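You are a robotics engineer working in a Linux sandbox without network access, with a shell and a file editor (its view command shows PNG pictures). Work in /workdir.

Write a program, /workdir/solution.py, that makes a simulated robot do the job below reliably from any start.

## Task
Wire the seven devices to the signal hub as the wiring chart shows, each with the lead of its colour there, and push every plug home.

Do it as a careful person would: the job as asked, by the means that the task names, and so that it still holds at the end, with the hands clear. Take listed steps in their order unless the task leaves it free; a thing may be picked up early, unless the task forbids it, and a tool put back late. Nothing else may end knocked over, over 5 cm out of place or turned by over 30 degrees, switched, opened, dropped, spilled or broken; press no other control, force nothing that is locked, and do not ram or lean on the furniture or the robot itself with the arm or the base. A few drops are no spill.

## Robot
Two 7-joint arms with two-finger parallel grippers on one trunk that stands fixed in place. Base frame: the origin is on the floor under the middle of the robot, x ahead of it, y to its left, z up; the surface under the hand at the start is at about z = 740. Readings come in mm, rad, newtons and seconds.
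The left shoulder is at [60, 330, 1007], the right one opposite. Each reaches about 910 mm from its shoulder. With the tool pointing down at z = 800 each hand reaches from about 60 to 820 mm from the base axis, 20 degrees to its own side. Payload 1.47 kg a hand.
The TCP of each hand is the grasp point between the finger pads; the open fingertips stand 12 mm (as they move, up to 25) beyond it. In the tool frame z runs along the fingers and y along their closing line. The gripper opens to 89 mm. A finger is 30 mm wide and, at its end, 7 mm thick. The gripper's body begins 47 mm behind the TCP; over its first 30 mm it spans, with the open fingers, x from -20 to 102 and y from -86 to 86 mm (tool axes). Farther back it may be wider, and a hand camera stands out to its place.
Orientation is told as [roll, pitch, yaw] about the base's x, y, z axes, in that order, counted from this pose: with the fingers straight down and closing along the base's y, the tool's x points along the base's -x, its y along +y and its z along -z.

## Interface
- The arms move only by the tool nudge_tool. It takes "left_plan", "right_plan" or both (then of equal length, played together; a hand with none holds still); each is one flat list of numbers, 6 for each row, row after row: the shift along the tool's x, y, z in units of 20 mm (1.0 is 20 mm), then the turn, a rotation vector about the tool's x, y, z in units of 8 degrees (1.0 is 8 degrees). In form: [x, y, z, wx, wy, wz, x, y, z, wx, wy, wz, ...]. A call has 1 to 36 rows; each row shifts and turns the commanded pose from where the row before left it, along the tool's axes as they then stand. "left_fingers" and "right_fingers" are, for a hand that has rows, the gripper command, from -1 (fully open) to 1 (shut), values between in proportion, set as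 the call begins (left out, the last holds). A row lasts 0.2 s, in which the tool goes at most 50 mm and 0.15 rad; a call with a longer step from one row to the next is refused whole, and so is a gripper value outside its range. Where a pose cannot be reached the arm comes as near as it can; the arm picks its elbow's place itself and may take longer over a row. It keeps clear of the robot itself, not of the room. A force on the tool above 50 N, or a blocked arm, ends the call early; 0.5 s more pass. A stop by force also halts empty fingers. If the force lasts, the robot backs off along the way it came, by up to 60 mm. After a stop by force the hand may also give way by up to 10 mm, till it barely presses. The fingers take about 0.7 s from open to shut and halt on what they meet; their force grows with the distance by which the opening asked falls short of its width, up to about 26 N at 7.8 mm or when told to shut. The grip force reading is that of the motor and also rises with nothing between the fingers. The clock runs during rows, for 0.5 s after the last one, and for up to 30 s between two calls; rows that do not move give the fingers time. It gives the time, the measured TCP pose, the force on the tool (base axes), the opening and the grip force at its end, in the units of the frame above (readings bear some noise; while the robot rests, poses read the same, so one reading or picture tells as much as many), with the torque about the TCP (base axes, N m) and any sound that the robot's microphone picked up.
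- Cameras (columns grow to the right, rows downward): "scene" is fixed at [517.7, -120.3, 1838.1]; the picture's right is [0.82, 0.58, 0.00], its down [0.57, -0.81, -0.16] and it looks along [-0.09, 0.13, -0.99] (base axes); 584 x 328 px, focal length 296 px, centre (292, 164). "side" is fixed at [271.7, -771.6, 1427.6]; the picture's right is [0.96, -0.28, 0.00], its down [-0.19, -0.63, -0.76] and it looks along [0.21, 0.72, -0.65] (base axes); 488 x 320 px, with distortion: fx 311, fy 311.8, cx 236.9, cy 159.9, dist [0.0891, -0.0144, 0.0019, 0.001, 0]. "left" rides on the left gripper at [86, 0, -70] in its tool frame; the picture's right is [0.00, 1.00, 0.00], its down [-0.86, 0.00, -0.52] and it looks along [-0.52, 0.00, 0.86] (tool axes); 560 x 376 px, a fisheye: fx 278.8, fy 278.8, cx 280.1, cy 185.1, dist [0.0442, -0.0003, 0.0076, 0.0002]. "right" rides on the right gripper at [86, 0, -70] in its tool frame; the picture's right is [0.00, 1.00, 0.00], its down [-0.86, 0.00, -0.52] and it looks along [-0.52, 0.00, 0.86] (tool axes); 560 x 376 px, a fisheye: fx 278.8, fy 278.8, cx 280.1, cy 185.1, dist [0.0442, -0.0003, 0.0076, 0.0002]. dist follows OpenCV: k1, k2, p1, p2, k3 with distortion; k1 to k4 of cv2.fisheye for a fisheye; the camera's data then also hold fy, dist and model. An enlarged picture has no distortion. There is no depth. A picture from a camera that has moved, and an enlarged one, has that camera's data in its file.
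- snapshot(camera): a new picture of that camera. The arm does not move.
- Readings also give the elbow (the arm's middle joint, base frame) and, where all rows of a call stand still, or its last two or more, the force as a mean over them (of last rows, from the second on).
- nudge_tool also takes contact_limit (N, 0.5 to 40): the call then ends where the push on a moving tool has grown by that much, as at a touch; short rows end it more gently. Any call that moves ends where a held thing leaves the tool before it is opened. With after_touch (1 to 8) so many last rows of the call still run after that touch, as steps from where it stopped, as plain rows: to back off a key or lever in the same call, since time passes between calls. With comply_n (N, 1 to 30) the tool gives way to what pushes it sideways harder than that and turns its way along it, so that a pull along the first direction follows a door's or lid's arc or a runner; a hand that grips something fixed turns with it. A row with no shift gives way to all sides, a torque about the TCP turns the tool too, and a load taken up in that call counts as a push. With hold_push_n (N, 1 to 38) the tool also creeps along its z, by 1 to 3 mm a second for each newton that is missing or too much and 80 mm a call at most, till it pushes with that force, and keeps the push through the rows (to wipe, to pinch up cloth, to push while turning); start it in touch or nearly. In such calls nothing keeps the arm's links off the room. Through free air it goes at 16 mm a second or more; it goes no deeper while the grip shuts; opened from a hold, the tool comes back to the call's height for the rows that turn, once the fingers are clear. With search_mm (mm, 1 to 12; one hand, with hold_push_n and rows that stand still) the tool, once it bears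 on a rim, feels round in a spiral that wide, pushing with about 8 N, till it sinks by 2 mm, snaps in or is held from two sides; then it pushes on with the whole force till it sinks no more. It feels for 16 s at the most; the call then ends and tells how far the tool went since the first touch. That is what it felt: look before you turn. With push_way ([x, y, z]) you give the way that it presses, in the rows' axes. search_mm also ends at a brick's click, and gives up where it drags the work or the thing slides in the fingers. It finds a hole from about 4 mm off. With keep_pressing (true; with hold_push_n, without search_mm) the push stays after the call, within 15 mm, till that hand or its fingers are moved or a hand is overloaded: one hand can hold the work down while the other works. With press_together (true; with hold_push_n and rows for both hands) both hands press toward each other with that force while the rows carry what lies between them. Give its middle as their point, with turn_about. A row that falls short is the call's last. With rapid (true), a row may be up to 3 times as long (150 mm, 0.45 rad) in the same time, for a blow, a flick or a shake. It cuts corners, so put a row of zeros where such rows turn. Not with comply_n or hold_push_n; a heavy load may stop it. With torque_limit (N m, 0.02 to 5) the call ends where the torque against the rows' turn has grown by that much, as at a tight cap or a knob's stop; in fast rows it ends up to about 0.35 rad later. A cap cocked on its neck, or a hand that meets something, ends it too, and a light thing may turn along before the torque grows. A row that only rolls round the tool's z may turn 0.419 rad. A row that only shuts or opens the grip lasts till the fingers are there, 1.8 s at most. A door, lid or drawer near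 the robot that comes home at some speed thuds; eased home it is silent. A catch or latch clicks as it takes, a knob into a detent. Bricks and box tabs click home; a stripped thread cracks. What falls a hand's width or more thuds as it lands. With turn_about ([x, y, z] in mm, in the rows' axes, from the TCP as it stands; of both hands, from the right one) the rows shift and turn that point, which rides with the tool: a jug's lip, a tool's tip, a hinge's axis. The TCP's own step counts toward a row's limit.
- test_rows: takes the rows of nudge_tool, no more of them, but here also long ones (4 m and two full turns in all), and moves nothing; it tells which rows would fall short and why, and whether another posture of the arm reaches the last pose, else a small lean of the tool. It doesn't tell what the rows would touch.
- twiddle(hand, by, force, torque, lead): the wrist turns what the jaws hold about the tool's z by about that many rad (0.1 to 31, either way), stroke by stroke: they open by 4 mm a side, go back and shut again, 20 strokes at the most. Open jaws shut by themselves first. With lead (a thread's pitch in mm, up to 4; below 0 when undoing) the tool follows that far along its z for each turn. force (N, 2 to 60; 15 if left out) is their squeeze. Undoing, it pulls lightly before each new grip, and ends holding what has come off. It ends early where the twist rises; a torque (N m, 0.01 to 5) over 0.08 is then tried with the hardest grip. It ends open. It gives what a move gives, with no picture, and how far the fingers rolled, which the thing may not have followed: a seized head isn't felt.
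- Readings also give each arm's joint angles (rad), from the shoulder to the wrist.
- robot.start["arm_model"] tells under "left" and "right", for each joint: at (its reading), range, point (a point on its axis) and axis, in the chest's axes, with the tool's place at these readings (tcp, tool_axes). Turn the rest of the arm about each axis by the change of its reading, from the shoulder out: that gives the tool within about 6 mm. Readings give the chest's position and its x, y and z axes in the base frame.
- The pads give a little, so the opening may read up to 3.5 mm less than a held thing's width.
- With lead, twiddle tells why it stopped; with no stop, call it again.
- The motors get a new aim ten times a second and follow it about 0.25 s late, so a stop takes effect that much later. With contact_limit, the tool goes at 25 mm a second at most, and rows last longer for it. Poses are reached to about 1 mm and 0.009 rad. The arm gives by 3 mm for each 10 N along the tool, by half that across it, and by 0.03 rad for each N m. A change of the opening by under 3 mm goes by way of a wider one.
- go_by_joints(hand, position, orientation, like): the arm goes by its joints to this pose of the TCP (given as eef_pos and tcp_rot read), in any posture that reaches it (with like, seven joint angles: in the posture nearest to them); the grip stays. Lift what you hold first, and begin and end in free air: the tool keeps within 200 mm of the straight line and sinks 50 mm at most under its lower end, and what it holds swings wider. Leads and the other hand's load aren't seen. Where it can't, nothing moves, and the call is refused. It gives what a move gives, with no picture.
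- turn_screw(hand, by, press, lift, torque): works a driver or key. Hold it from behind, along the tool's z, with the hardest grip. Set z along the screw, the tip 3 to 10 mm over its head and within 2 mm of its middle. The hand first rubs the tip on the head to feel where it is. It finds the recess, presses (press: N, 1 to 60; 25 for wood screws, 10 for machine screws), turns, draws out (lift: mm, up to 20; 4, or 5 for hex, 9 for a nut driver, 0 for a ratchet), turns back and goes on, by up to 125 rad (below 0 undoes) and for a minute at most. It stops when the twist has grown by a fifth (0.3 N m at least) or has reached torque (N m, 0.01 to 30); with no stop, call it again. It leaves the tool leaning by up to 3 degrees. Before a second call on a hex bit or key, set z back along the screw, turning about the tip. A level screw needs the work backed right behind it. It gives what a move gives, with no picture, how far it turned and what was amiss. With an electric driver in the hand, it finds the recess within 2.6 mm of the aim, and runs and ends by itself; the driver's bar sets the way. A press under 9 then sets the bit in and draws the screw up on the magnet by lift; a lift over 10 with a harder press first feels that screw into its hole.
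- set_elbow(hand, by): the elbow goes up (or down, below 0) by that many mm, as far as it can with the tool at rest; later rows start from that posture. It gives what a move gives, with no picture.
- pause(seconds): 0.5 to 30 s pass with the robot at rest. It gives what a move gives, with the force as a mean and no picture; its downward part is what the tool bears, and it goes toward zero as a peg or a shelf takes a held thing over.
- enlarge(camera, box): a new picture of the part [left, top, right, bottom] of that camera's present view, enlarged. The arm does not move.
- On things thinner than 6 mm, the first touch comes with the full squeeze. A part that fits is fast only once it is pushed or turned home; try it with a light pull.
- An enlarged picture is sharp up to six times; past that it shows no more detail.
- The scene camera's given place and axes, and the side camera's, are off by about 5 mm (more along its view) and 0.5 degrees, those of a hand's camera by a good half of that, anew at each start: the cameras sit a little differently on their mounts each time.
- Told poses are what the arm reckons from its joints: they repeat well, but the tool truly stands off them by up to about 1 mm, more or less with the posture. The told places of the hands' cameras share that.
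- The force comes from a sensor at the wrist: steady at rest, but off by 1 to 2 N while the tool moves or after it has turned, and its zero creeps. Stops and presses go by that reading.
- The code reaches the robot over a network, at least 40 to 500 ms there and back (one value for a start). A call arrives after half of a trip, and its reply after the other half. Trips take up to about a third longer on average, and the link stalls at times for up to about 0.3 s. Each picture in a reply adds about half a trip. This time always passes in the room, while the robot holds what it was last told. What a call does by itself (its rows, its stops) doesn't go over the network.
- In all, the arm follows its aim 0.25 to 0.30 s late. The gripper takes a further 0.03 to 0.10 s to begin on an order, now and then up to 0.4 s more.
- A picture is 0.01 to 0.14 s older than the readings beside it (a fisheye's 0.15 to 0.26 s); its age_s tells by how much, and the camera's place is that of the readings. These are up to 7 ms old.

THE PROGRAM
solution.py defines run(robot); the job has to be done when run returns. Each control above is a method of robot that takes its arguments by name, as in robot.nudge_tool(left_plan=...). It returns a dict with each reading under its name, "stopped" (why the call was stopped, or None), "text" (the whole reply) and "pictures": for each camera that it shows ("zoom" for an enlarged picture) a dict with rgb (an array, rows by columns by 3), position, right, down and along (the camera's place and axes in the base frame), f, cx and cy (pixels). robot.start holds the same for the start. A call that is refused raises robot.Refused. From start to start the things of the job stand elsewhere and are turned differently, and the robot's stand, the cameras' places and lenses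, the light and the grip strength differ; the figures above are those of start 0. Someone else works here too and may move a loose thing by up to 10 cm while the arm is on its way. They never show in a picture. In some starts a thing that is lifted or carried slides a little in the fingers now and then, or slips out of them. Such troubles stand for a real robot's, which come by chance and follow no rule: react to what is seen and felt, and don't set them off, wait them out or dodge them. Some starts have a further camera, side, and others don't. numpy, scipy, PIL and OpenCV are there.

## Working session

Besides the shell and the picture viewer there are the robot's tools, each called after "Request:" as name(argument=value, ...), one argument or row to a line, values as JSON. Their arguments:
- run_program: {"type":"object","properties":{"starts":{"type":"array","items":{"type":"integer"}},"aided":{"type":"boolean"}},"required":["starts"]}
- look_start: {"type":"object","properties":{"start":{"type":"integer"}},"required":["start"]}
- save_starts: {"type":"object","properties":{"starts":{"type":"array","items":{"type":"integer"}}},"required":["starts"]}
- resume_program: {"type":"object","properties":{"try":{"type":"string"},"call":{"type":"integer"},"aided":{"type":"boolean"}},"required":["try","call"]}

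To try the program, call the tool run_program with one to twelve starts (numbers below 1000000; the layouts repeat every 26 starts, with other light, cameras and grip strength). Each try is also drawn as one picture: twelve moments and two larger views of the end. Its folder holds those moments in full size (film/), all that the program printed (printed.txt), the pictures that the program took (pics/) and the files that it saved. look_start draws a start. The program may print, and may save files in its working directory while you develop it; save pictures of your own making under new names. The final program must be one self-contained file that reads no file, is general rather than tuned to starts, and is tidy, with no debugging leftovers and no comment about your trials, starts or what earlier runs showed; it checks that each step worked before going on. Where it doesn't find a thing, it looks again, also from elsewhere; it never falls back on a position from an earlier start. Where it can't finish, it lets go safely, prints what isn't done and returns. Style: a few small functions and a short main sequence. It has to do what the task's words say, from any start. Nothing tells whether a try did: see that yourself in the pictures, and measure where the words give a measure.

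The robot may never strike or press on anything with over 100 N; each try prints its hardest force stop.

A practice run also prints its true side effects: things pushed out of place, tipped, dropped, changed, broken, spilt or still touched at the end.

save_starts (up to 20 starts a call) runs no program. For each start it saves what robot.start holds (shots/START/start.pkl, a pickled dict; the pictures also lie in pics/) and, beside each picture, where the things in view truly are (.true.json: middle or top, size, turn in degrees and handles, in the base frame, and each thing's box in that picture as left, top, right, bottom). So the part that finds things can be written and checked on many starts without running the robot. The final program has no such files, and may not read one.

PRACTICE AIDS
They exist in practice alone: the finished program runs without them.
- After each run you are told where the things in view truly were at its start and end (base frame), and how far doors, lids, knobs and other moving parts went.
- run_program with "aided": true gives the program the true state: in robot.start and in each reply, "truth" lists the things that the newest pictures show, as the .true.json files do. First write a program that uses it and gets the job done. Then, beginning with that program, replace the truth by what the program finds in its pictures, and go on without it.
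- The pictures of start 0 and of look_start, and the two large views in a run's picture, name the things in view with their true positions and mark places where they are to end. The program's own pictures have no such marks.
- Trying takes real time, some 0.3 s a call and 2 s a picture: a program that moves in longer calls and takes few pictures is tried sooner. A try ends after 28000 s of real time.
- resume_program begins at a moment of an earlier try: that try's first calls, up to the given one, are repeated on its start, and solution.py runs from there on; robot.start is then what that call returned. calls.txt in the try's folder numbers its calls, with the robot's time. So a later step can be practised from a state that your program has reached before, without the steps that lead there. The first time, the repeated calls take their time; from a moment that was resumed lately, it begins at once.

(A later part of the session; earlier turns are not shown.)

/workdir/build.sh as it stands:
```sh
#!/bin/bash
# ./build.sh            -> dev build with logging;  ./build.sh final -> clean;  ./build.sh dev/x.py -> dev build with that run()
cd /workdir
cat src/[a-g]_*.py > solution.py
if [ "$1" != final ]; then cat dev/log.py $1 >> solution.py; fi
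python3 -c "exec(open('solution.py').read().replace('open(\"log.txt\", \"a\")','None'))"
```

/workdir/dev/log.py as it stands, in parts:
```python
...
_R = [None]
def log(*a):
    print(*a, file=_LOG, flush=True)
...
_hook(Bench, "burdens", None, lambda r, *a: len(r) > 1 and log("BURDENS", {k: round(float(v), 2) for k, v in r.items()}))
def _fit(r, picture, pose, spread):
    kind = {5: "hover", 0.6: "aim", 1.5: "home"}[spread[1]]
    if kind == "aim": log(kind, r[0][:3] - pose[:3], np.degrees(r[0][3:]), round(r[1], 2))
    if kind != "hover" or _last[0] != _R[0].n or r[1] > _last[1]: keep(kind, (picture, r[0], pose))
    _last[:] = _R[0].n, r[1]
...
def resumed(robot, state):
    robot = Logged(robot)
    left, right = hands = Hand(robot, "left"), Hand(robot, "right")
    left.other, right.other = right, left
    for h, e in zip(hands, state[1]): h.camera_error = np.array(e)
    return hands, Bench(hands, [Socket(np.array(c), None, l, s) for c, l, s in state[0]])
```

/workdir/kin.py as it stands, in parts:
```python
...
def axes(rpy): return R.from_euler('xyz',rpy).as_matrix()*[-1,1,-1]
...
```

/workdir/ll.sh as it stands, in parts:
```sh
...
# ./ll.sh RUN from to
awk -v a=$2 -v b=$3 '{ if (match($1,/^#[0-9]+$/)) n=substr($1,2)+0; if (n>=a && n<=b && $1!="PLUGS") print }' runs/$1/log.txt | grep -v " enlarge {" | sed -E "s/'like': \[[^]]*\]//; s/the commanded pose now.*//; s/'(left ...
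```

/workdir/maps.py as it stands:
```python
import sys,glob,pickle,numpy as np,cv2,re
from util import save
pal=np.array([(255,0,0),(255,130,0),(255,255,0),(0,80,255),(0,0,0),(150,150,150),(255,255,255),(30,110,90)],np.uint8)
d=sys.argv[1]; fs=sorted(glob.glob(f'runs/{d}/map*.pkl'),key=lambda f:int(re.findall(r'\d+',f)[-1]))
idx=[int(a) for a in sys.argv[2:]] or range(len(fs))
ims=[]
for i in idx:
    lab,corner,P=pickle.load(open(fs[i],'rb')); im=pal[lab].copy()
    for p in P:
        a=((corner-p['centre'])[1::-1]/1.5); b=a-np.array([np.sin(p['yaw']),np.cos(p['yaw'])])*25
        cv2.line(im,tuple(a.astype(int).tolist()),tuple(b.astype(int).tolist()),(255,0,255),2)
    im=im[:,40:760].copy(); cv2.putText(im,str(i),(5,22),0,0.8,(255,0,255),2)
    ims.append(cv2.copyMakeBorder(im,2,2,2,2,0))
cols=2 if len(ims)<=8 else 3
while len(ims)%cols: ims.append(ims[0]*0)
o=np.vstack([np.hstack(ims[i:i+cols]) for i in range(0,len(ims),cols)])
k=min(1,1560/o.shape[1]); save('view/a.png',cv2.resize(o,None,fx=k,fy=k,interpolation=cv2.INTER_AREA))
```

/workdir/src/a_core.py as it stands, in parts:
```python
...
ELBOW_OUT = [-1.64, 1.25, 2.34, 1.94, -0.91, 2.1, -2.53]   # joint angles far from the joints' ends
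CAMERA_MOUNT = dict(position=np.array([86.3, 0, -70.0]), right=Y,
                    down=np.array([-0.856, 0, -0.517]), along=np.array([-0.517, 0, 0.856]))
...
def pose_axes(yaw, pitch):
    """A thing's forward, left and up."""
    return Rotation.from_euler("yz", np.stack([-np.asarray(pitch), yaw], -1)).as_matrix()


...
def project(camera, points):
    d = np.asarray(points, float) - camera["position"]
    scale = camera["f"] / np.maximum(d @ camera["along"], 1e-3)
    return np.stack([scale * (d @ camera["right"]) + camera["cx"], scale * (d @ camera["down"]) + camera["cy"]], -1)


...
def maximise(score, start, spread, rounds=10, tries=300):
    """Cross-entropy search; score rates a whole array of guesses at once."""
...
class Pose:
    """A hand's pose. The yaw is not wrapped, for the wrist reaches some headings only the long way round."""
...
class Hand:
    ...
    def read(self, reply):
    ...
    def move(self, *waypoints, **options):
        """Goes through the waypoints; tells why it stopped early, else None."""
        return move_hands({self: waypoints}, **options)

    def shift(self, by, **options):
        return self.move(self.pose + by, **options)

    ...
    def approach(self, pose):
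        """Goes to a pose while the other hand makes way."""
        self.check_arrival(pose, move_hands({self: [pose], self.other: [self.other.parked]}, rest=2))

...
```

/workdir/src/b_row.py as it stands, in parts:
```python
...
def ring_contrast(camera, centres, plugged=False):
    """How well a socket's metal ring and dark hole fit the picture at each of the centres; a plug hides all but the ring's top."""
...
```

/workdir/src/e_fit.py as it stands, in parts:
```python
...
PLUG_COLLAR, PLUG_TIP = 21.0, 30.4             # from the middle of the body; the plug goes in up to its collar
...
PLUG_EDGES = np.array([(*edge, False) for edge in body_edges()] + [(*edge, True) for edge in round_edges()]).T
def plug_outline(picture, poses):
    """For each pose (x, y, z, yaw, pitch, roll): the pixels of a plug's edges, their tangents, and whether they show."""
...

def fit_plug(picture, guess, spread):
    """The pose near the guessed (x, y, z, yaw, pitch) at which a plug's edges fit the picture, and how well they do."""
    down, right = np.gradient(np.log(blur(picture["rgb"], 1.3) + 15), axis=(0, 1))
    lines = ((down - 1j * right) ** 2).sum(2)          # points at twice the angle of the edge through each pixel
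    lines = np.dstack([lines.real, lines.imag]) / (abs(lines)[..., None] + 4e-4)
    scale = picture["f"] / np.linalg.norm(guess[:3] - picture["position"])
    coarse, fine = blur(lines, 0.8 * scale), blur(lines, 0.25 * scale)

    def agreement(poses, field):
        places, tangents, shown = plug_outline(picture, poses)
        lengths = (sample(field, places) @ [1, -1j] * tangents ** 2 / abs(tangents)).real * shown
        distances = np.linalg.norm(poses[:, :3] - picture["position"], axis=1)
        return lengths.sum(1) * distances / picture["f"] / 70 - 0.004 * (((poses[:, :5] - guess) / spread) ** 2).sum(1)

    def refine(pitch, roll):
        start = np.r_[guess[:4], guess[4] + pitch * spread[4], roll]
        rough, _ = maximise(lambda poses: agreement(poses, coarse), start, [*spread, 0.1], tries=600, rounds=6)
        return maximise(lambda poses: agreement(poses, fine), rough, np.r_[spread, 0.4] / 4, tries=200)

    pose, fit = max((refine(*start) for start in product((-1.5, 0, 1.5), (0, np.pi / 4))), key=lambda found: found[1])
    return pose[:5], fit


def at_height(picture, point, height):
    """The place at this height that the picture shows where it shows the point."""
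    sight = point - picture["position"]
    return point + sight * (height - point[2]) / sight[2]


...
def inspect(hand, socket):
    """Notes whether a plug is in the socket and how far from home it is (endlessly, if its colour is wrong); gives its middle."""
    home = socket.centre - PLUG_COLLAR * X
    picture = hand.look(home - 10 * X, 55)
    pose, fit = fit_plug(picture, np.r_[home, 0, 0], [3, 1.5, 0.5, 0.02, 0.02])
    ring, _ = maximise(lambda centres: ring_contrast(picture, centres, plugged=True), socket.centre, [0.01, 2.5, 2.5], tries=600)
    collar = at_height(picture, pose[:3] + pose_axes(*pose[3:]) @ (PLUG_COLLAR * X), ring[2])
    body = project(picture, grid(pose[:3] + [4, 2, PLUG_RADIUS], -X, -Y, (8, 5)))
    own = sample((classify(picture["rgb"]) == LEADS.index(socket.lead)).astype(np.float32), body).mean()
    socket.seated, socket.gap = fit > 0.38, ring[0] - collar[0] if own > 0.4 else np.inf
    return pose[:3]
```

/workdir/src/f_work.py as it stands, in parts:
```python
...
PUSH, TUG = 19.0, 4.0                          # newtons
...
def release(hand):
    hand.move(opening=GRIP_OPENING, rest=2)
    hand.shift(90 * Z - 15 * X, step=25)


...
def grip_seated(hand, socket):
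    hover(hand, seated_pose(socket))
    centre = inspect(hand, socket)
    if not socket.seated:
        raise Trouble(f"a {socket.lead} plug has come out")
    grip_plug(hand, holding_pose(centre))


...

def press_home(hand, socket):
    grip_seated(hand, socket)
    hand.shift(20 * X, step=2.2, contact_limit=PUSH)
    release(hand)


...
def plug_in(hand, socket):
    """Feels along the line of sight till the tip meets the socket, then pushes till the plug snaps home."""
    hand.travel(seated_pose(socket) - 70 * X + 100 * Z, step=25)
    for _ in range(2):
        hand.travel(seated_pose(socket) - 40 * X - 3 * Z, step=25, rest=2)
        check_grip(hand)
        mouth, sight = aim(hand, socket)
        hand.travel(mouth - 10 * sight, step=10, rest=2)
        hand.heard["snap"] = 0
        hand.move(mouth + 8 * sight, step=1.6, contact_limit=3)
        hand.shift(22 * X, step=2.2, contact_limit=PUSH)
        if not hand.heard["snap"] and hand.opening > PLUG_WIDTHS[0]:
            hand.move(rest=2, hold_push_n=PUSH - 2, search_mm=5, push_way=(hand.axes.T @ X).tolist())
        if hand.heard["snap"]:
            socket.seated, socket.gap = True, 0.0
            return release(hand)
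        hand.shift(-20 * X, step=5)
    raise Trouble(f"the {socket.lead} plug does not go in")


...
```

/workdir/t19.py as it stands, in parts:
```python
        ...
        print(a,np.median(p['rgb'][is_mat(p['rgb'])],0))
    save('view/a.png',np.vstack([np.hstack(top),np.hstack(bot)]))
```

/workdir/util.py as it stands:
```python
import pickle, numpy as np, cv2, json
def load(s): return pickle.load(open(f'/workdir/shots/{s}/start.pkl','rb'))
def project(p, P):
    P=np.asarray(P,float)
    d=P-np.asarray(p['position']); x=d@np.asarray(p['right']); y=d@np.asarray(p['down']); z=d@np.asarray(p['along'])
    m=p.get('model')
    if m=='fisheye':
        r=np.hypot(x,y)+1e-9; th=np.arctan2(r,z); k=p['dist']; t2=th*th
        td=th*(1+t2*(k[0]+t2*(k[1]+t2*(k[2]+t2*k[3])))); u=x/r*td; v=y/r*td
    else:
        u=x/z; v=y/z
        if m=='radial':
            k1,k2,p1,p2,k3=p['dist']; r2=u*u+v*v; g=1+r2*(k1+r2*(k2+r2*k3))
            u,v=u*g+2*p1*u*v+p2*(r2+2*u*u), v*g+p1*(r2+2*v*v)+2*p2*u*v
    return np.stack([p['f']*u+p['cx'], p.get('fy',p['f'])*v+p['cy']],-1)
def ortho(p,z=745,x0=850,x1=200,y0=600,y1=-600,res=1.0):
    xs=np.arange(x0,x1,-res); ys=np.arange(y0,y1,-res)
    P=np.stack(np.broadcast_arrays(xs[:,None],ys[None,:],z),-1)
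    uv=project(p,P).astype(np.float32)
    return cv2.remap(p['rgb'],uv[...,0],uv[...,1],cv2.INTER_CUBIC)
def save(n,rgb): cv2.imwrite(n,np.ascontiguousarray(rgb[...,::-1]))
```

```bash
cd /workdir && python3 - <<'E'
import pickle
st=pickle.load(open('runs/024_start43/state475.pkl','rb'))
open('dev/home.py','w').write(f'''
STATE={st!r}
def tell(robot, hand, socket, what):
    hand.approach(Pose([socket.centre[0] - 60, socket.centre[1], 900], tilt=0.3))
    inspect(hand, socket)
    r = robot.enlarge(camera=hand.name, box=[200, 40, 360, 200])
    log("NOTE", what, round(socket.gap, 2), [(t["centre"], t["yaw"], t.get("tilt")) for t in r.get("truth", []) if t["name"] == socket.lead + " plug"])
def run(robot):
    hands, b = resumed(robot, STATE)
    hand = hands[1]; s = b.sockets[7]
    try:
        tell(robot, hand, s, "before")
        press_home(hand, s); tell(robot, hand, s, "pressed")
        grip_seated(hand, s); hand.shift(20 * X, step=2.2, contact_limit=PUSH)
        hand.move(rest=10, hold_push_n=24, push_way=(hand.axes.T @ X).tolist()); release(hand); tell(robot, hand, s, "held push")
        grip_seated(hand, s)
        start = hand.pose
        for k in range(1, 22):
            hand.shift(-0.7 * X, rest=3)
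            if hand.heard["pop"]: break
        for k in range(1, 30):
            hand.shift(0.7 * X, rest=3)
            if _R[0].last["right_ft_force"][0] < -25: break
        release(hand); tell(robot, hand, s, "slow")
    except Exception:
        log(traceback.format_exc())
''')
E
./build.sh dev/home.py
```

```text
(no output)
```

Request:
resume_program(
  try="024_start43",
  call=475,
  aided=true,
)

```text
start 43: the program ran to its end; ended at 996 s after 76 calls; force stops 0; side effects: none; picture: runs/025_start43/film.png
truly, at the start (base frame, mm): white lead middle [284.0, 179.0, 743.0]; white plug middle [406.0, 249.0, 747.0], turned -72.0 degrees; white plug middle [425.0, 186.0, 748.0], turned -75.0 degrees; orange lead middle [386.0, 156.0, 743.0]; orange plug middle [491.0, 248.0, 747.0], turned -60.0 degrees; orange plug middle [518.0, 201.0, 747.0], turned -60.0 degrees; black lead middle [393.0, 46.0, 743.0]; black plug middle [519.0, 106.0, 747.0], turned -76.0 degrees; black plug middle [533.0, 54.0, 747.0], turned -76.0 degrees; yellow lead middle [375.0, -32.0, 744.0]; yellow plug middle [507.0, 11.0, 747.0], turned -82.0 degrees; yellow plug middle [514.0, -43.0, 747.0], turned -85.0 degrees; grey lead middle [379.0, -93.0, 743.0]; grey plug middle [518.0, -88.0, 747.0], turned -90.0 degrees; grey plug middle [511.0, -141.0, 747.0], turned -100.0 degrees; blue lead middle [325.0, -181.0, 743.0]
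truly, at the end (base frame, mm): white lead middle [436.0, -213.0, 756.0]; white plug middle [564.0, -109.0, 774.0], turned -90.0 degrees; white plug middle [564.0, -317.0, 774.0], turned -90.0 degrees; orange lead middle [456.0, 216.0, 764.0]; orange plug middle [564.0, 81.0, 774.0], turned -90.0 degrees; orange plug middle [564.0, 327.0, 774.0], turned 146.0 degrees; black lead middle [447.0, -67.0, 771.0]; black plug middle [564.0, -177.0, 775.0], turned 30.0 degrees; black plug middle [564.0, 43.0, 774.0], turned -90.0 degrees; yellow lead middle [453.0, 204.0, 786.0]; yellow plug middle [564.0, 119.0, 774.0], turned -48.0 degrees; yellow plug middle [564.0, 257.0, 774.0], turned 151.0 degrees; grey lead middle [477.0, -230.0, 765.0]; grey plug middle [564.0, -386.0, 774.0], turned -53.0 degrees; grey plug middle [564.0, -71.0, 774.0], turned -89.0 degrees; blue lead middle [434.0, 95.0, 756.0]
```

```bash
cd /workdir; grep -vE " enlarge \{| l rows" runs/025_start43/log.txt | sed -E "s/J\[[^]]*\]//; s/the commanded pose now.*//; s/'(left|right)_fingers'/f/g" | cut -c1-260
```

```text
   #1 t890 r rows13 {} at [522.5, -32.1, 899.8] [0.003, -0.299, -0.004] F[0.3, 0.2, -0.4] op26.0   
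HOME red -32.0 0.51 3.6
NOTE before 3.56 []
NOTE press r red -32.0
   #3 t892 r rows3 {} at [542.1, -32.1, 867.9] [0.0, -0.169, 0.002] F[0.2, 0.0, -0.4] op26.0   
HOME red -32.0 0.5 3.5
   #5 t895 r rows3 {} at [551.0, -31.7, 820.0] [0.0, -0.169, 0.002] F[0.4, 0.0, -0.4] op26.0   
   #6 t897 r rows9 {'contact_limit': 4} at [552.4, -31.8, 795.0] [0.0, -0.169, 0.002] F[-0.1, -0.1, 0.0] op26.0   
   #7 t898 r rows2 {f: 1.0} at [552.4, -32.3, 794.8] [-0.002, -0.169, 0.0] F[-0.3, -1.8, 0.1] op15.1   
   #8 t900 r rows10 {'contact_limit': 19.0} at [553.5, -32.3, 794.9] [-0.003, -0.162, 0.0] F[-0.5, -0.9, -0.1] op15.1  stopped in row 7 (right hand): the force on the tool changed by as much as was asked; 
   #9 t902 r rows2 {f: 0.42} at [553.6, -32.1, 795.1] [-0.007, -0.171, 0.0] F[0.0, 0.0, -0.1] op26.0   
   #10 t903 r rows4 {} at [538.6, -32.7, 884.8] [-0.004, -0.175, 0.0] F[0.5, -0.3, 0.0] op26.0   
   #11 t904 r rows3 {} at [521.8, -32.1, 899.7] [0.002, -0.296, -0.002] F[0.4, 0.0, -0.2] op26.0   
HOME red -32.0 0.48 5.4
NOTE pressed 5.37 []
   #13 t907 r rows3 {} at [542.4, -31.6, 867.7] [0.004, -0.173, -0.002] F[0.2, -0.1, 0.2] op26.0   
fine red -32.0 0.52 -0.3
   #15 t909 r rows3 {} at [553.5, -31.9, 821.2] [-0.005, -0.171, 0.0] F[0.0, 0.0, -0.1] op26.0   
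   #16 t912 r rows9 {'contact_limit': 4} at [553.8, -32.0, 795.8] [-0.005, -0.171, 0.0] F[-0.1, 0.1, 0.1] op26.0   
   #17 t913 r rows2 {f: 1.0} at [553.7, -32.5, 795.9] [-0.003, -0.162, 0.0] F[0.1, -0.1, -0.1] op15.1   
   #18 t915 r rows10 {'contact_limit': 19.0} at [553.6, -32.4, 796.2] [-0.002, -0.157, 0.0] F[-0.6, -0.1, 0.0] op15.1  stopped in row 6 (right hand): the force on the tool changed by as much as was asked; 
   #19 t917 r rows10 {'hold_push_n': 24} at [554.1, -32.0, 796.6] [-0.016, -0.143, 0.003] F[-22.9, -9.0, 7.3] op15.1   
   #20 t919 r rows2 {f: 0.42} at [554.0, -32.0, 796.6] [-0.016, -0.143, 0.003] F[0.2, 0.0, -0.1] op26.0   
   #21 t920 r rows4 {} at [548.9, -34.2, 886.0] [0.0, -0.171, 0.0] F[0.0, -0.1, -0.4] op26.0   
   #22 t922 r rows3 {} at [521.7, -31.9, 899.5] [-0.002, -0.297, 0.007] F[0.2, -0.1, 0.0] op26.0   
fine red -32.0 0.53 -1.1
NOTE held push -1.12 []
   #24 t924 r rows3 {} at [542.0, -31.8, 867.5] [0.001, -0.171, -0.005] F[-0.1, 0.1, 0.0] op26.0   
fine red -32.0 0.55 -0.8
   #26 t927 r rows3 {} at [554.3, -32.3, 820.8] [0.0, -0.168, 0.004] F[0.1, -0.1, -0.2] op26.0   
   #27 t930 r rows9 {'contact_limit': 4} at [553.7, -32.4, 795.4] [0.0, -0.168, -0.005] F[0.1, -0.1, -0.1] op26.0   
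   #28 t931 r rows2 {f: 1.0} at [554.1, -32.4, 795.8] [0.0, -0.168, -0.005] F[0.2, 0.4, 0.1] op15.1   
   #29 t932 r rows4 {} at [554.1, -32.4, 795.8] [0.0, -0.17, -0.005] F[2.6, 0.5, 0.1] op15.1   
   #30 t934 r rows4 {} at [554.1, -32.4, 795.8] [0.0, -0.17, -0.005] F[2.6, 0.6, 0.1] op15.1   
   #31 t935 r rows4 {} at [554.0, -32.5, 795.7] [0.004, -0.173, -0.005] F[5.2, 2.4, 0.0] op15.1   
   #32 t937 r rows4 {} at [553.9, -32.5, 795.7] [0.004, -0.175, -0.005] F[7.0, 2.6, -0.2] op15.1   
   #33 t938 r rows4 {} at [553.9, -32.5, 795.7] [0.004, -0.175, -0.005] F[6.8, 2.5, -0.2] op15.1   
   #34 t940 r rows4 {} at [553.7, -32.5, 795.6] [0.003, -0.176, -0.005] F[8.1, 2.7, 0.1] op15.1   
   #35 t941 r rows4 {} at [553.4, -32.5, 795.6] [0.003, -0.176, -0.007] F[8.2, 2.7, 0.0] op15.1   
   #36 t943 r rows4 {} at [552.2, -32.4, 795.6] [0.003, -0.176, -0.007] F[8.0, 2.3, 0.0] op15.1   
   #37 t944 r rows4 {} at [552.2, -32.5, 795.6] [0.003, -0.176, -0.007] F[8.2, 2.1, -0.1] op15.1   
   #38 t946 r rows4 {} at [551.2, -32.5, 795.4] [0.003, -0.175, -0.007] F[8.0, 2.5, 0.1] op15.1   
   #39 t947 r rows4 {} at [546.1, -32.2, 795.7] [0.0, -0.169, -0.007] F[0.5, -1.0, 0.2] op15.1   ['heard: pop']
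   #40 t949 r rows4 {} at [546.4, -32.3, 795.7] [0.0, -0.168, -0.005] F[-2.2, -0.2, -0.1] op15.1   
   #41 t950 r rows4 {} at [546.5, -32.5, 795.7] [0.0, -0.168, -0.005] F[-2.6, 0.2, -0.1] op15.1   
   #42 t952 r rows4 {} at [547.3, -32.4, 795.8] [0.0, -0.166, -0.003] F[-3.7, 0.2, 0.1] op15.1   
   #43 t953 r rows4 {} at [548.3, -32.2, 795.9] [-0.002, -0.166, -0.005] F[-4.3, -1.1, 0.6] op15.1   
   #44 t954 r rows4 {} at [548.3, -32.2, 795.9] [-0.002, -0.166, -0.005] F[-4.4, -1.0, 0.6] op15.1   
   #45 t956 r rows4 {} at [548.5, -32.3, 795.9] [0.0, -0.164, -0.003] F[-5.0, -0.1, 0.6] op15.1   
   #46 t958 r rows4 {} at [549.0, -32.1, 795.9] [-0.002, -0.164, -0.005] F[-6.7, -1.5, 1.4] op15.1   
   #47 t959 r rows4 {} at [549.0, -32.1, 795.9] [-0.002, -0.164, -0.005] F[-6.8, -1.6, 1.5] op15.1   
   #48 t960 r rows4 {} at [549.2, -32.1, 795.9] [-0.002, -0.162, -0.005] F[-7.4, -1.8, 1.9] op15.1   
   #49 t962 r rows4 {} at [549.8, -32.3, 795.9] [-0.002, -0.162, -0.003] F[-8.7, -2.0, 2.3] op15.1   
   #50 t964 r rows4 {} at [550.0, -32.3, 795.9] [-0.003, -0.162, -0.004] F[-9.2, -2.1, 2.5] op15.1   
   #51 t965 r rows4 {} at [550.3, -32.4, 796.2] [-0.004, -0.161, -0.004] F[-10.4, -1.9, 2.7] op15.1   
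   #52 t966 r rows4 {} at [550.4, -32.4, 796.2] [-0.004, -0.161, -0.004] F[-10.2, -1.9, 2.9] op15.1   
   #53 t968 r rows4 {} at [550.5, -32.4, 796.2] [-0.004, -0.161, -0.004] F[-10.8, -2.0, 3.1] op15.1   
   #54 t969 r rows4 {} at [553.5, -32.1, 796.1] [-0.002, -0.162, -0.003] F[-7.8, -1.4, 2.2] op15.1   ['heard: snap']
   #55 t971 r rows4 {} at [554.3, -32.4, 796.0] [-0.002, -0.162, -0.003] F[-8.0, -1.4, 2.3] op15.1   
   #56 t972 r rows4 {} at [554.3, -32.4, 796.1] [-0.003, -0.161, -0.004] F[-9.7, -2.2, 2.7] op15.1   
   #57 t974 r rows4 {} at [554.4, -32.4, 796.1] [-0.003, -0.161, -0.004] F[-9.8, -2.1, 2.6] op15.1   
   #58 t975 r rows4 {} at [554.4, -32.4, 796.1] [-0.003, -0.159, -0.004] F[-11.5, -2.5, 3.2] op15.1   
   #59 t977 r rows4 {} at [554.5, -32.4, 796.2] [-0.003, -0.157, -0.002] F[-13.2, -2.8, 3.5] op15.1   
   #60 t978 r rows4 {} at [554.5, -32.3, 796.2] [-0.005, -0.155, -0.003] F[-14.7, -4.6, 4.4] op15.1   
   #61 t980 r rows4 {} at [554.6, -32.3, 796.2] [-0.006, -0.154, -0.004] F[-16.3, -5.3, 5.1] op15.1   
   #62 t981 r rows4 {} at [554.6, -32.3, 796.3] [-0.007, -0.152, -0.004] F[-17.9, -5.5, 5.4] op15.1   
   #63 t983 r rows4 {} at [554.7, -32.3, 796.3] [-0.007, -0.152, -0.004] F[-17.8, -5.7, 5.5] op15.1   
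   #64 t984 r rows4 {} at [554.7, -32.3, 796.3] [-0.007, -0.15, -0.002] F[-19.6, -6.0, 5.9] op15.1   
   #65 t986 r rows4 {} at [554.8, -32.3, 796.4] [-0.007, -0.149, 0.0] F[-21.2, -6.4, 6.5] op15.1   
   #66 t987 r rows4 {} at [554.8, -32.2, 796.4] [-0.009, -0.149, -0.002] F[-22.2, -8.1, 7.3] op15.1   
   #67 t989 r rows4 {} at [554.7, -32.2, 796.5] [-0.011, -0.147, -0.002] F[-23.9, -8.5, 7.7] op15.1   
   #68 t990 r rows4 {} at [554.7, -32.2, 796.6] [-0.011, -0.145, 0.0] F[-25.5, -8.9, 8.3] op15.1   
   #69 t992 r rows2 {f: 0.42} at [554.6, -32.3, 796.6] [-0.01, -0.143, 0.0] F[-0.3, 0.2, -0.1] op26.0   
   #70 t993 r rows4 {} at [549.2, -33.9, 885.8] [0.004, -0.171, -0.003] F[0.3, 0.0, 0.3] op26.0   
   #71 t995 r rows3 {} at [522.1, -31.4, 899.7] [-0.006, -0.3, 0.0] F[0.4, 0.1, 0.2] op26.0   
fine red -32.0 0.56 -1.6
NOTE slow -1.55 []
```

```bash
cd /workdir && ls runs/025_start43/home*; cat > homeview.py <<'E'
import sys, pickle, cv2, numpy as np
from util import save
exec(open('/workdir/src/a_core.py').read()); exec(open('/workdir/src/b_row.py').read()); exec(open('/workdir/src/d_leads.py').read()); exec(open('/workdir/src/e_fit.py').read())
ims=[]
for a in sys.argv[1:]:
    pic, pose, guess = pickle.load(open(f'runs/{a}.pkl','rb'))
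    im=pic['rgb'].copy(); print(a, im.shape, (pose[:3]-guess[:3]).round(1), np.degrees(pose[3:]).round(1))
    uv,_,sh=plug_outline(pic,np.r_[pose,0][None]); uv=uv[0][sh[0]]
    c=project(pic,guess[:3]+[5,0,0]).astype(int); h=int(pic['f']*27/np.linalg.norm(pic['position']-guess[:3]))
    im=cv2.copyMakeBorder(im,200,200,200,200,0)[c[1]+200-h:c[1]+200+h,c[0]+200-h:c[0]+200+h]
    im=cv2.resize(im,(420,420),interpolation=cv2.INTER_CUBIC).copy()
    for u in (uv-c+h+.5)*420/(2*h): cv2.circle(im,tuple(u.astype(int).tolist()),1,(255,255,0),-1)
    cv2.putText(im,a,(3,14),0,0.45,(255,255,255),1); ims.append(im)
while len(ims)%3: ims.append(ims[0]*0)
save('view/a.png',np.vstack([np.hstack(ims[i:i+3]) for i in range(0,len(ims),3)]))
E
python3 homeview.py 024_start43/home219 024_start43/home480 024_start43/home505 025_start43/home2 025_start43/home12 025_start43/home14 025_start43/home23 025_start43/home25 025_start43/home72; cat src/b_row.py
```

```text
runs/025_start43/home12.pkl
runs/025_start43/home14.pkl
runs/025_start43/home2.pkl
runs/025_start43/home23.pkl
runs/025_start43/home25.pkl
runs/025_start43/home4.pkl
runs/025_start43/home72.pkl
# ---------------------------------------------------------------- the row of sockets

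@dataclass
class Socket:
    centre: np.ndarray
    label: np.ndarray
    lead: str = None
    seated: bool = False
    gap: float = 0.0          # how far its plug is from home
    repairs: int = 0


def is_mat(rgb):
    r, g, b = np.moveaxis(rgb.astype(np.float32), -1, 0)
    green = (g > 1.2 * r + 4) & (g > b)
    return green & (g - r > 0.25 * np.median(np.r_[g[green], 100]))


def find_front(pictures):
    """The x at which the mat ends at the feet of hub and devices, and the y of the middle of their row."""
    points = grid(np.array([450, 650, TABLE]), X, -2 * Y, (400, 650))
    mat = seen = 0
    for picture in pictures:
        pixels = project(picture, points)
        inside = sample(np.ones(picture["rgb"].shape[:2], np.float32), pixels, 0) > 0.99
        mat, seen = mat + (is_mat(sample(picture["rgb"], pixels)) & inside), seen + inside
    mat = (mat > 0).astype(np.float32)
    drop = cv2.filter2D(mat, -1, np.r_[np.ones(12), -np.ones(12)][:, None] / 12) * (seen > 0)
    row = int(np.argmax(drop.sum(1)))
    feet = np.flatnonzero(drop[max(row - 8, 0):row + 8].max(0) > 0.8)
    if len(feet) < 100:
        raise Trouble("the hub and the devices are not in view")
    return points[row, 0, 0], points[0, np.percentile(feet, [3, 97]).astype(int), 1].mean()


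def ring_contrast(camera, centres, plugged=False):
    """How well a socket's metal ring and dark hole fit the picture at each of the centres; a plug hides all but the ring's top."""
    image = np.log(blur(camera["rgb"].mean(2), 0.7) + 10)
    turn = np.linspace(-0.2, np.pi + 0.2, 32) if plugged else np.linspace(0, 2 * np.pi, 32, endpoint=False)
    spokes = np.cos(turn)[:, None] * Y + np.sin(turn)[:, None] * Z

    def seen(radius):
        return sample(image, project(camera, centres[:, None] + radius * spokes))

    ring = np.tanh(3 * np.abs(2 * seen(8.4) - seen(7.0) - seen(9.8)) - 3 * np.abs(seen(7.0) - seen(9.8)))
    hole = 0 if plugged else np.tanh(2 * (seen(5.3) - seen(3.5)))
    return (ring + hole).mean(1)


def find_sockets(pictures, front):
    """The sockets in the pictures from left to right, each with the label over it."""
    found = []
    for picture in pictures:
        corner = np.array([front, picture["position"][1] + 165, TABLE + SOCKET_HEIGHT + 6])
        centres = grid(corner, -0.5 * Z, -0.5 * Y, (25, 660))
        score = ring_contrast(picture, centres.reshape(-1, 3)).reshape(centres.shape[:2]).astype(np.float32)
        peaks = (score == cv2.dilate(score, np.ones((49, 81)))) & (score > 0.6)
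        for centre in centres[peaks]:
            label = grid(centre + 29 * Z + 23 * Y, -0.25 * Z, -0.25 * Y, (52, 184))
            aside = abs(centre[1] - picture["position"][1])
            found.append((aside, Socket(centre, sample(picture["rgb"], project(picture, label)).mean(2))))
    sockets = []
    for _, socket in sorted(found, key=lambda entry: entry[0]):
        if all(abs(socket.centre[1] - other.centre[1]) > 20 for other in sockets):
            sockets.append(socket)
    return sorted(sockets, key=lambda socket: -socket.centre[1])


def calibrate_cameras(hands, place):
    move_hands({hand: [Pose(place * [1, hand.side, 1])] for hand in hands}, opening=60, rest=2)
    for hand in hands:
        picture = hand.robot.enlarge(camera=hand.name, box=[160, 136, 400, 376])["pictures"]["zoom"]
        hand.camera_error, _ = find_camera_error(picture)


def survey_row(hands, aside):
    """The sockets from left to right, seen from places that are shifted aside by the given length."""
    move_hands({hand: [Pose([420, 210 * hand.side + aside, 1020], tilt=0.35)] for hand in hands}, opening=0, rest=1)
    front, middle = find_front([hand.look(np.array([650, hand.position[1], TABLE]), 1000) for hand in hands])
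    calibrate_cameras(hands, np.array([front - 230, 250 + aside, 850]))
    pictures = []
    for places in ((290, -95), (95, -290)):
        move_hands({hand: [Pose([front - 95, middle + aside + y, 888], tilt=0.55)] for hand, y in zip(hands, places)},
                   opening=0, rest=2)
        pictures += [hand.look(np.array([front, hand.position[1], 780]), 170) for hand in hands]
    sockets = find_sockets(pictures, front)
    if not sockets:
        raise Trouble("no socket is in view")
    x, _, z = np.mean([picture["position"] for picture in pictures], 0)
    height = np.median([socket.centre[2] for socket in sockets])
    return find_sockets(pictures, x + (front - x) * (z - TABLE - SOCKET_HEIGHT) / (z - height))Traceback (most recent call last):
  File "/workdir/homeview.py", line 3, in <module>
    exec(open('/workdir/src/a_core.py').read()); exec(open('/workdir/src/b_row.py').read()); exec(open('/workdir/src/d_leads.py').read()); exec(open('/workdir/src/e_fit.py').read())
                                                                                             ~~~~^^^^^^^^^^^^^^^^^^^^^^^^^^^^^^^^^^^^^^^^
  File "<string>", line 5, in <module>
NameError: name 'INKS' is not defined
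```

View /workdir/view/a.png

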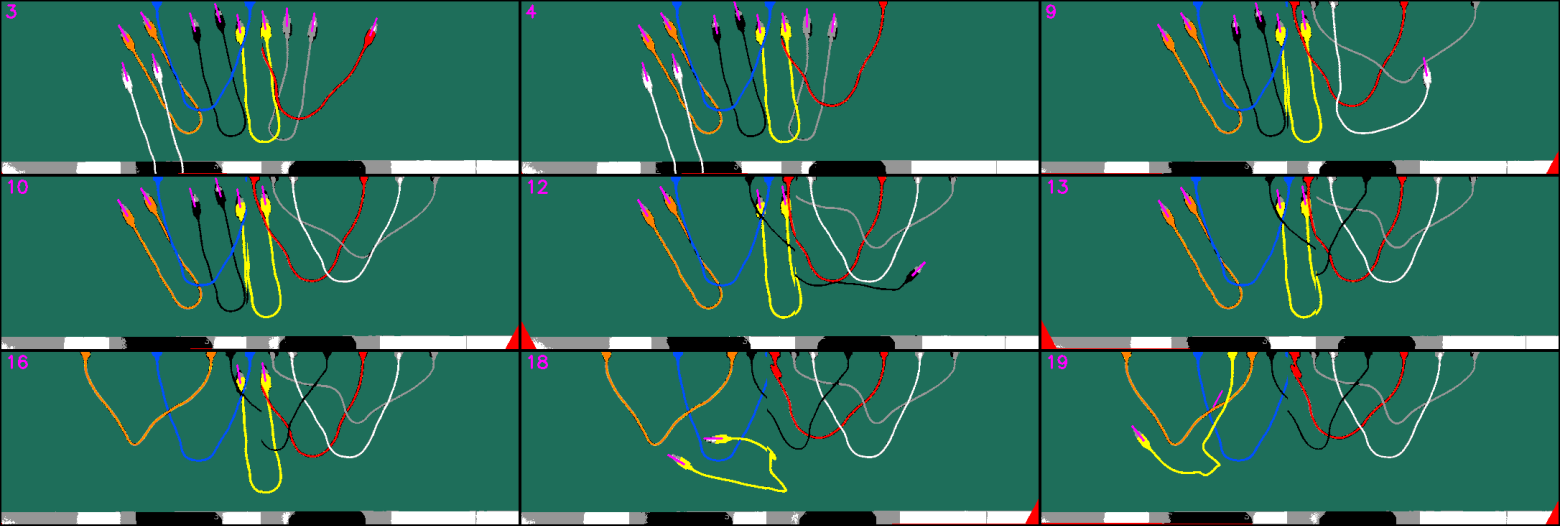

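```bash
cd /workdir && sed -i "s#^exec(open('/workdir/src/a_core.py').*#exec(''.join(open(f).read() for f in sorted(__import__('glob').glob('/workdir/src/[a-e]_*.py'))))#" homeview.py && python3 homeview.py 024_start43/home219 024_start43/home480 024_start43/home505 025_start43/home2 025_start43/home12 025_start43/home14 025_start43/home23 025_start43/home25 025_start43/home72
```

```text
024_start43/home219 (560, 560, 3) [-0.5  0.6  0.1] [-0.1  0.5]
024_start43/home480 (560, 560, 3) [-3.2 -0.3  0.4] [-0.7  4.1]
024_start43/home505 (560, 560, 3) [-2.4 -0.4  0.1] [0.2 3. ]
025_start43/home2 (560, 560, 3) [-5.2  0.6 -0.1] [0.3 1.1]
025_start43/home12 (560, 560, 3) [-5.  -0.1 -0.2] [-0.2 -3. ]
025_start43/home14 (560, 560, 3) [-2.7 -0.2  0.4] [-0.2  4.7]
025_start43/home23 (560, 560, 3) [-2.1 -0.1  0.3] [-0.1  4.6]
025_start43/home25 (560, 560, 3) [-2.2 -0.5  0.2] [-0.3  4.1]
025_start43/home72 (560, 560, 3) [-1.1  0.   0.1] [-0.3  3.6]
```

View /workdir/view/a.png

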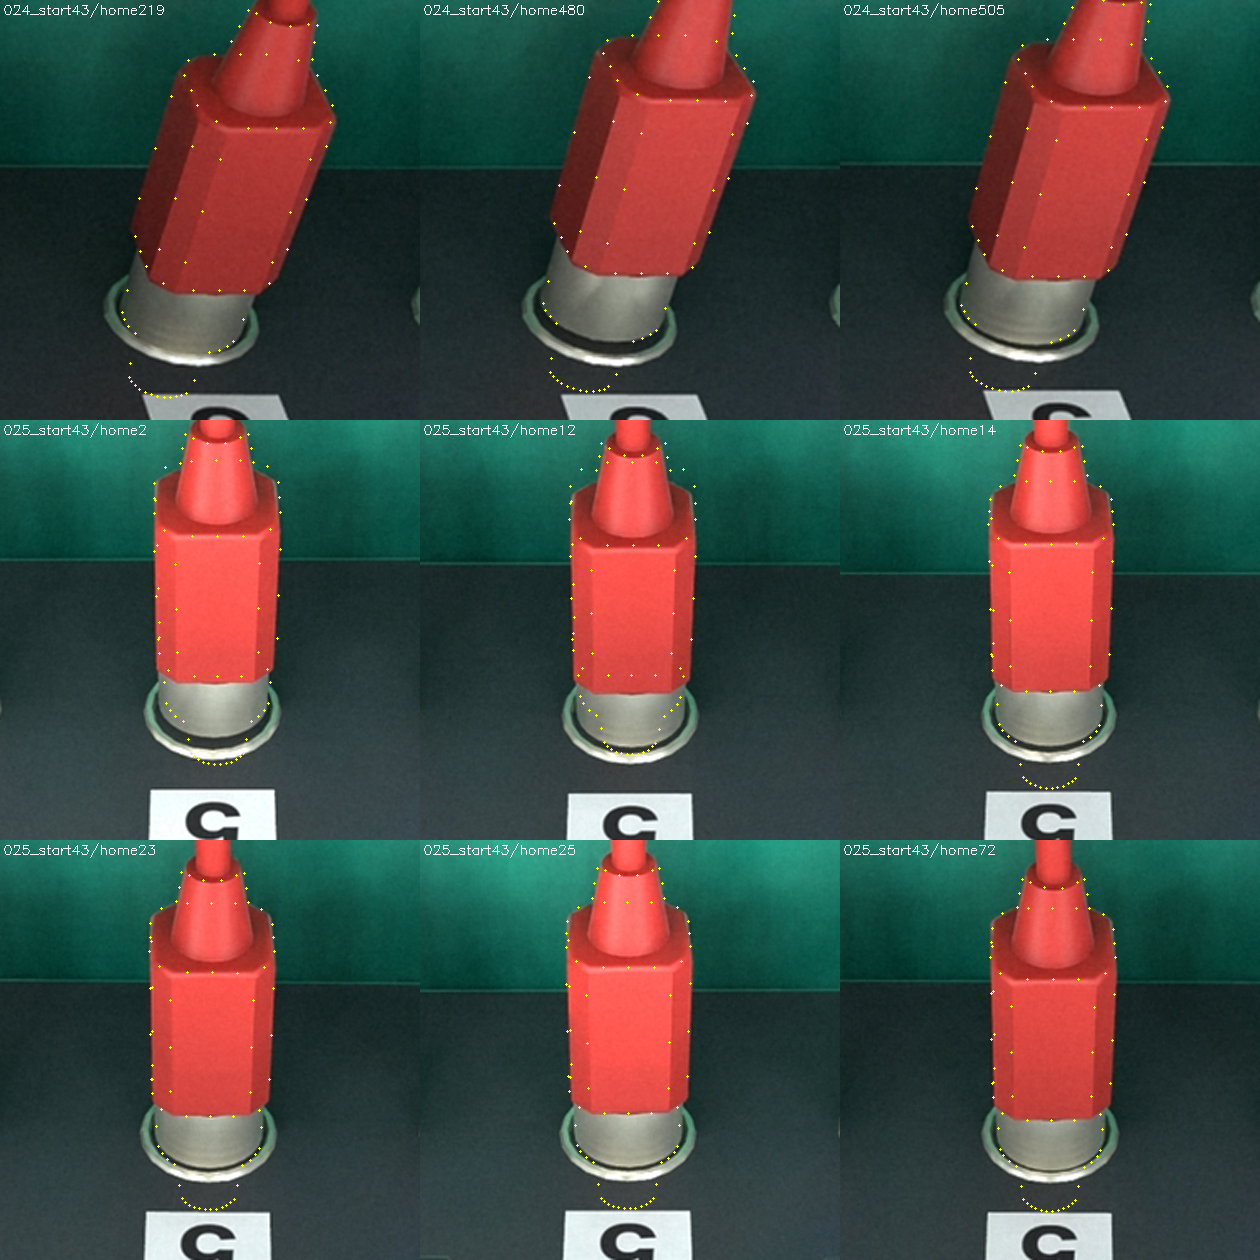

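```bash
cd /workdir && cp -r src old/src_024 && python3 - <<'E'
import re
p='src/e_fit.py'; s=open(p).read()
s=s.replace('''def fit_plug(picture, guess, spread):
    """The pose near the guessed (x, y, z, yaw, pitch) at which a plug's edges fit the picture, and how well they do."""''',
'''def fit_plug(picture, guess, spread, up_to=PLUG_TIP):
    """The pose near the guessed (x, y, z, yaw, pitch) at which a plug's edges fit the picture, and how well they do."""
    in_view = PLUG_EDGES[0].real <= up_to''')
s=s.replace("abs(tangents)).real * shown\n","abs(tangents)).real * shown * in_view\n")
s=s.replace("[3, 1.5, 0.5, 0.02, 0.02])","[3, 1.5, 0.5, 0.02, 0.02], up_to=PLUG_COLLAR)")
open(p,'w').write(s)
p='src/f_work.py'; s=open(p).read()
s=s.replace('''def press_home(hand, socket):
    grip_seated(hand, socket)
    hand.shift(20 * X, step=2.2, contact_limit=PUSH)
    release(hand)
''','''def keep_pushing(hand, **options):
    hand.move(hold_push_n=PUSH - 2, push_way=(hand.axes.T @ X).tolist(), **options)


def press_home(hand, socket):
    grip_seated(hand, socket)
    hand.shift(20 * X, step=2.2, contact_limit=PUSH)
    keep_pushing(hand, rest=12)
    release(hand)
''')
s=s.replace("hand.move(rest=2, hold_push_n=PUSH - 2, search_mm=5, push_way=(hand.axes.T @ X).tolist())","keep_pushing(hand, rest=2, search_mm=5)")
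open(p,'w').write(s)
p='dev/log.py'; s=open(p).read()
s=s.replace("def _fit(r, picture, pose, spread):","def _fit(r, picture, pose, spread, **k):")
open(p,'w').write(s)
E
cat > homestat.py <<'E'
import sys, pickle, glob, numpy as np
exec(''.join(open(f).read() for f in sorted(glob.glob('/workdir/src/[a-e]_*.py'))))
from multiprocessing import Pool
def one(f):
    pic, pose, guess = pickle.load(open(f,'rb'))
    out=[]
    centre=guess[:3]+PLUG_COLLAR*X
    ring,_=maximise(lambda c: ring_contrast(pic,c,plugged=True),centre,[0.01,2.5,2.5],tries=600)
    for up,sp in ((PLUG_TIP,0.02),(PLUG_COLLAR,0.02),(PLUG_COLLAR,0.035)):
        p,fit=fit_plug(pic,guess,[3,1.5,0.5,0.02,sp],up)
        collar=at_height(pic,p[:3]+pose_axes(*p[3:])@(PLUG_COLLAR*X),ring[2])
        out+=[fit,ring[0]-collar[0]]
    return f,out
if __name__=='__main__':
    fs=[f for a in sys.argv[1:] for f in sorted(glob.glob(f'runs/{a}/home*.pkl'))]
    R=Pool(4).map(one,fs); A=np.array([r[1] for r in R]); np.set_printoptions(suppress=True,precision=2,linewidth=200)
    for k in (0,2,4):
        s=A[:,k]>0.38; print(k,s.sum(),'fit',np.percentile(A[s,k],[0,5,50]),'empty',np.percentile(A[~s,k],[50,95,100]),'gap',np.percentile(A[s,k+1],[0,5,50,95,99]), A[s,k+1].std())
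    for f,o in R:
        if o[0]>0.3 and max(o[1],o[3],o[5])>0.6: print(f,np.array(o))
E
nproc; time python3 homestat.py '023_*' '024_*' '025_*'; python3 maps.py 024_start42 11 12 13 14 15 16
```

```text
2
0 229 fit [0.48 0.55 0.6 ] empty [0.18 0.22 0.22] gap [-1.55 -1.12 -0.2   0.51  3.56] 0.7409822623860429
2 229 fit [0.47 0.49 0.54] empty [0.11 0.13 0.15] gap [-1.79 -1.14 -0.69  0.07  2.11] 0.5250999160675146
4 229 fit [0.47 0.5  0.54] empty [0.11 0.14 0.15] gap [-2.06 -1.3  -0.89 -0.29  1.78] 0.5017088868279986
runs/023_start36/home402.pkl [ 0.59  0.61  0.56 -0.44  0.56 -0.53]
runs/024_start43/home480.pkl [0.6  1.68 0.55 2.25 0.58 1.79]
runs/024_start43/home489.pkl [0.63 1.43 0.56 1.88 0.59 1.6 ]
runs/024_start43/home494.pkl [0.51 3.65 0.49 2.12 0.51 1.77]
runs/024_start43/home505.pkl [0.64 0.82 0.56 0.77 0.59 0.51]
runs/024_start43/home514.pkl [0.64 0.86 0.56 0.78 0.58 0.43]
runs/025_start43/home12.pkl [0.48 5.37 0.5  0.79 0.54 0.31]
runs/025_start43/home14.pkl [ 0.52 -0.31  0.5   0.67  0.53  0.24]
runs/025_start43/home2.pkl [0.51 3.56 0.49 2.22 0.51 1.83]
runs/025_start43/home4.pkl [0.5  3.55 0.48 2.1  0.51 1.81]
real	4m10.671s
user	8m4.595s
sys	0m9.965s
```

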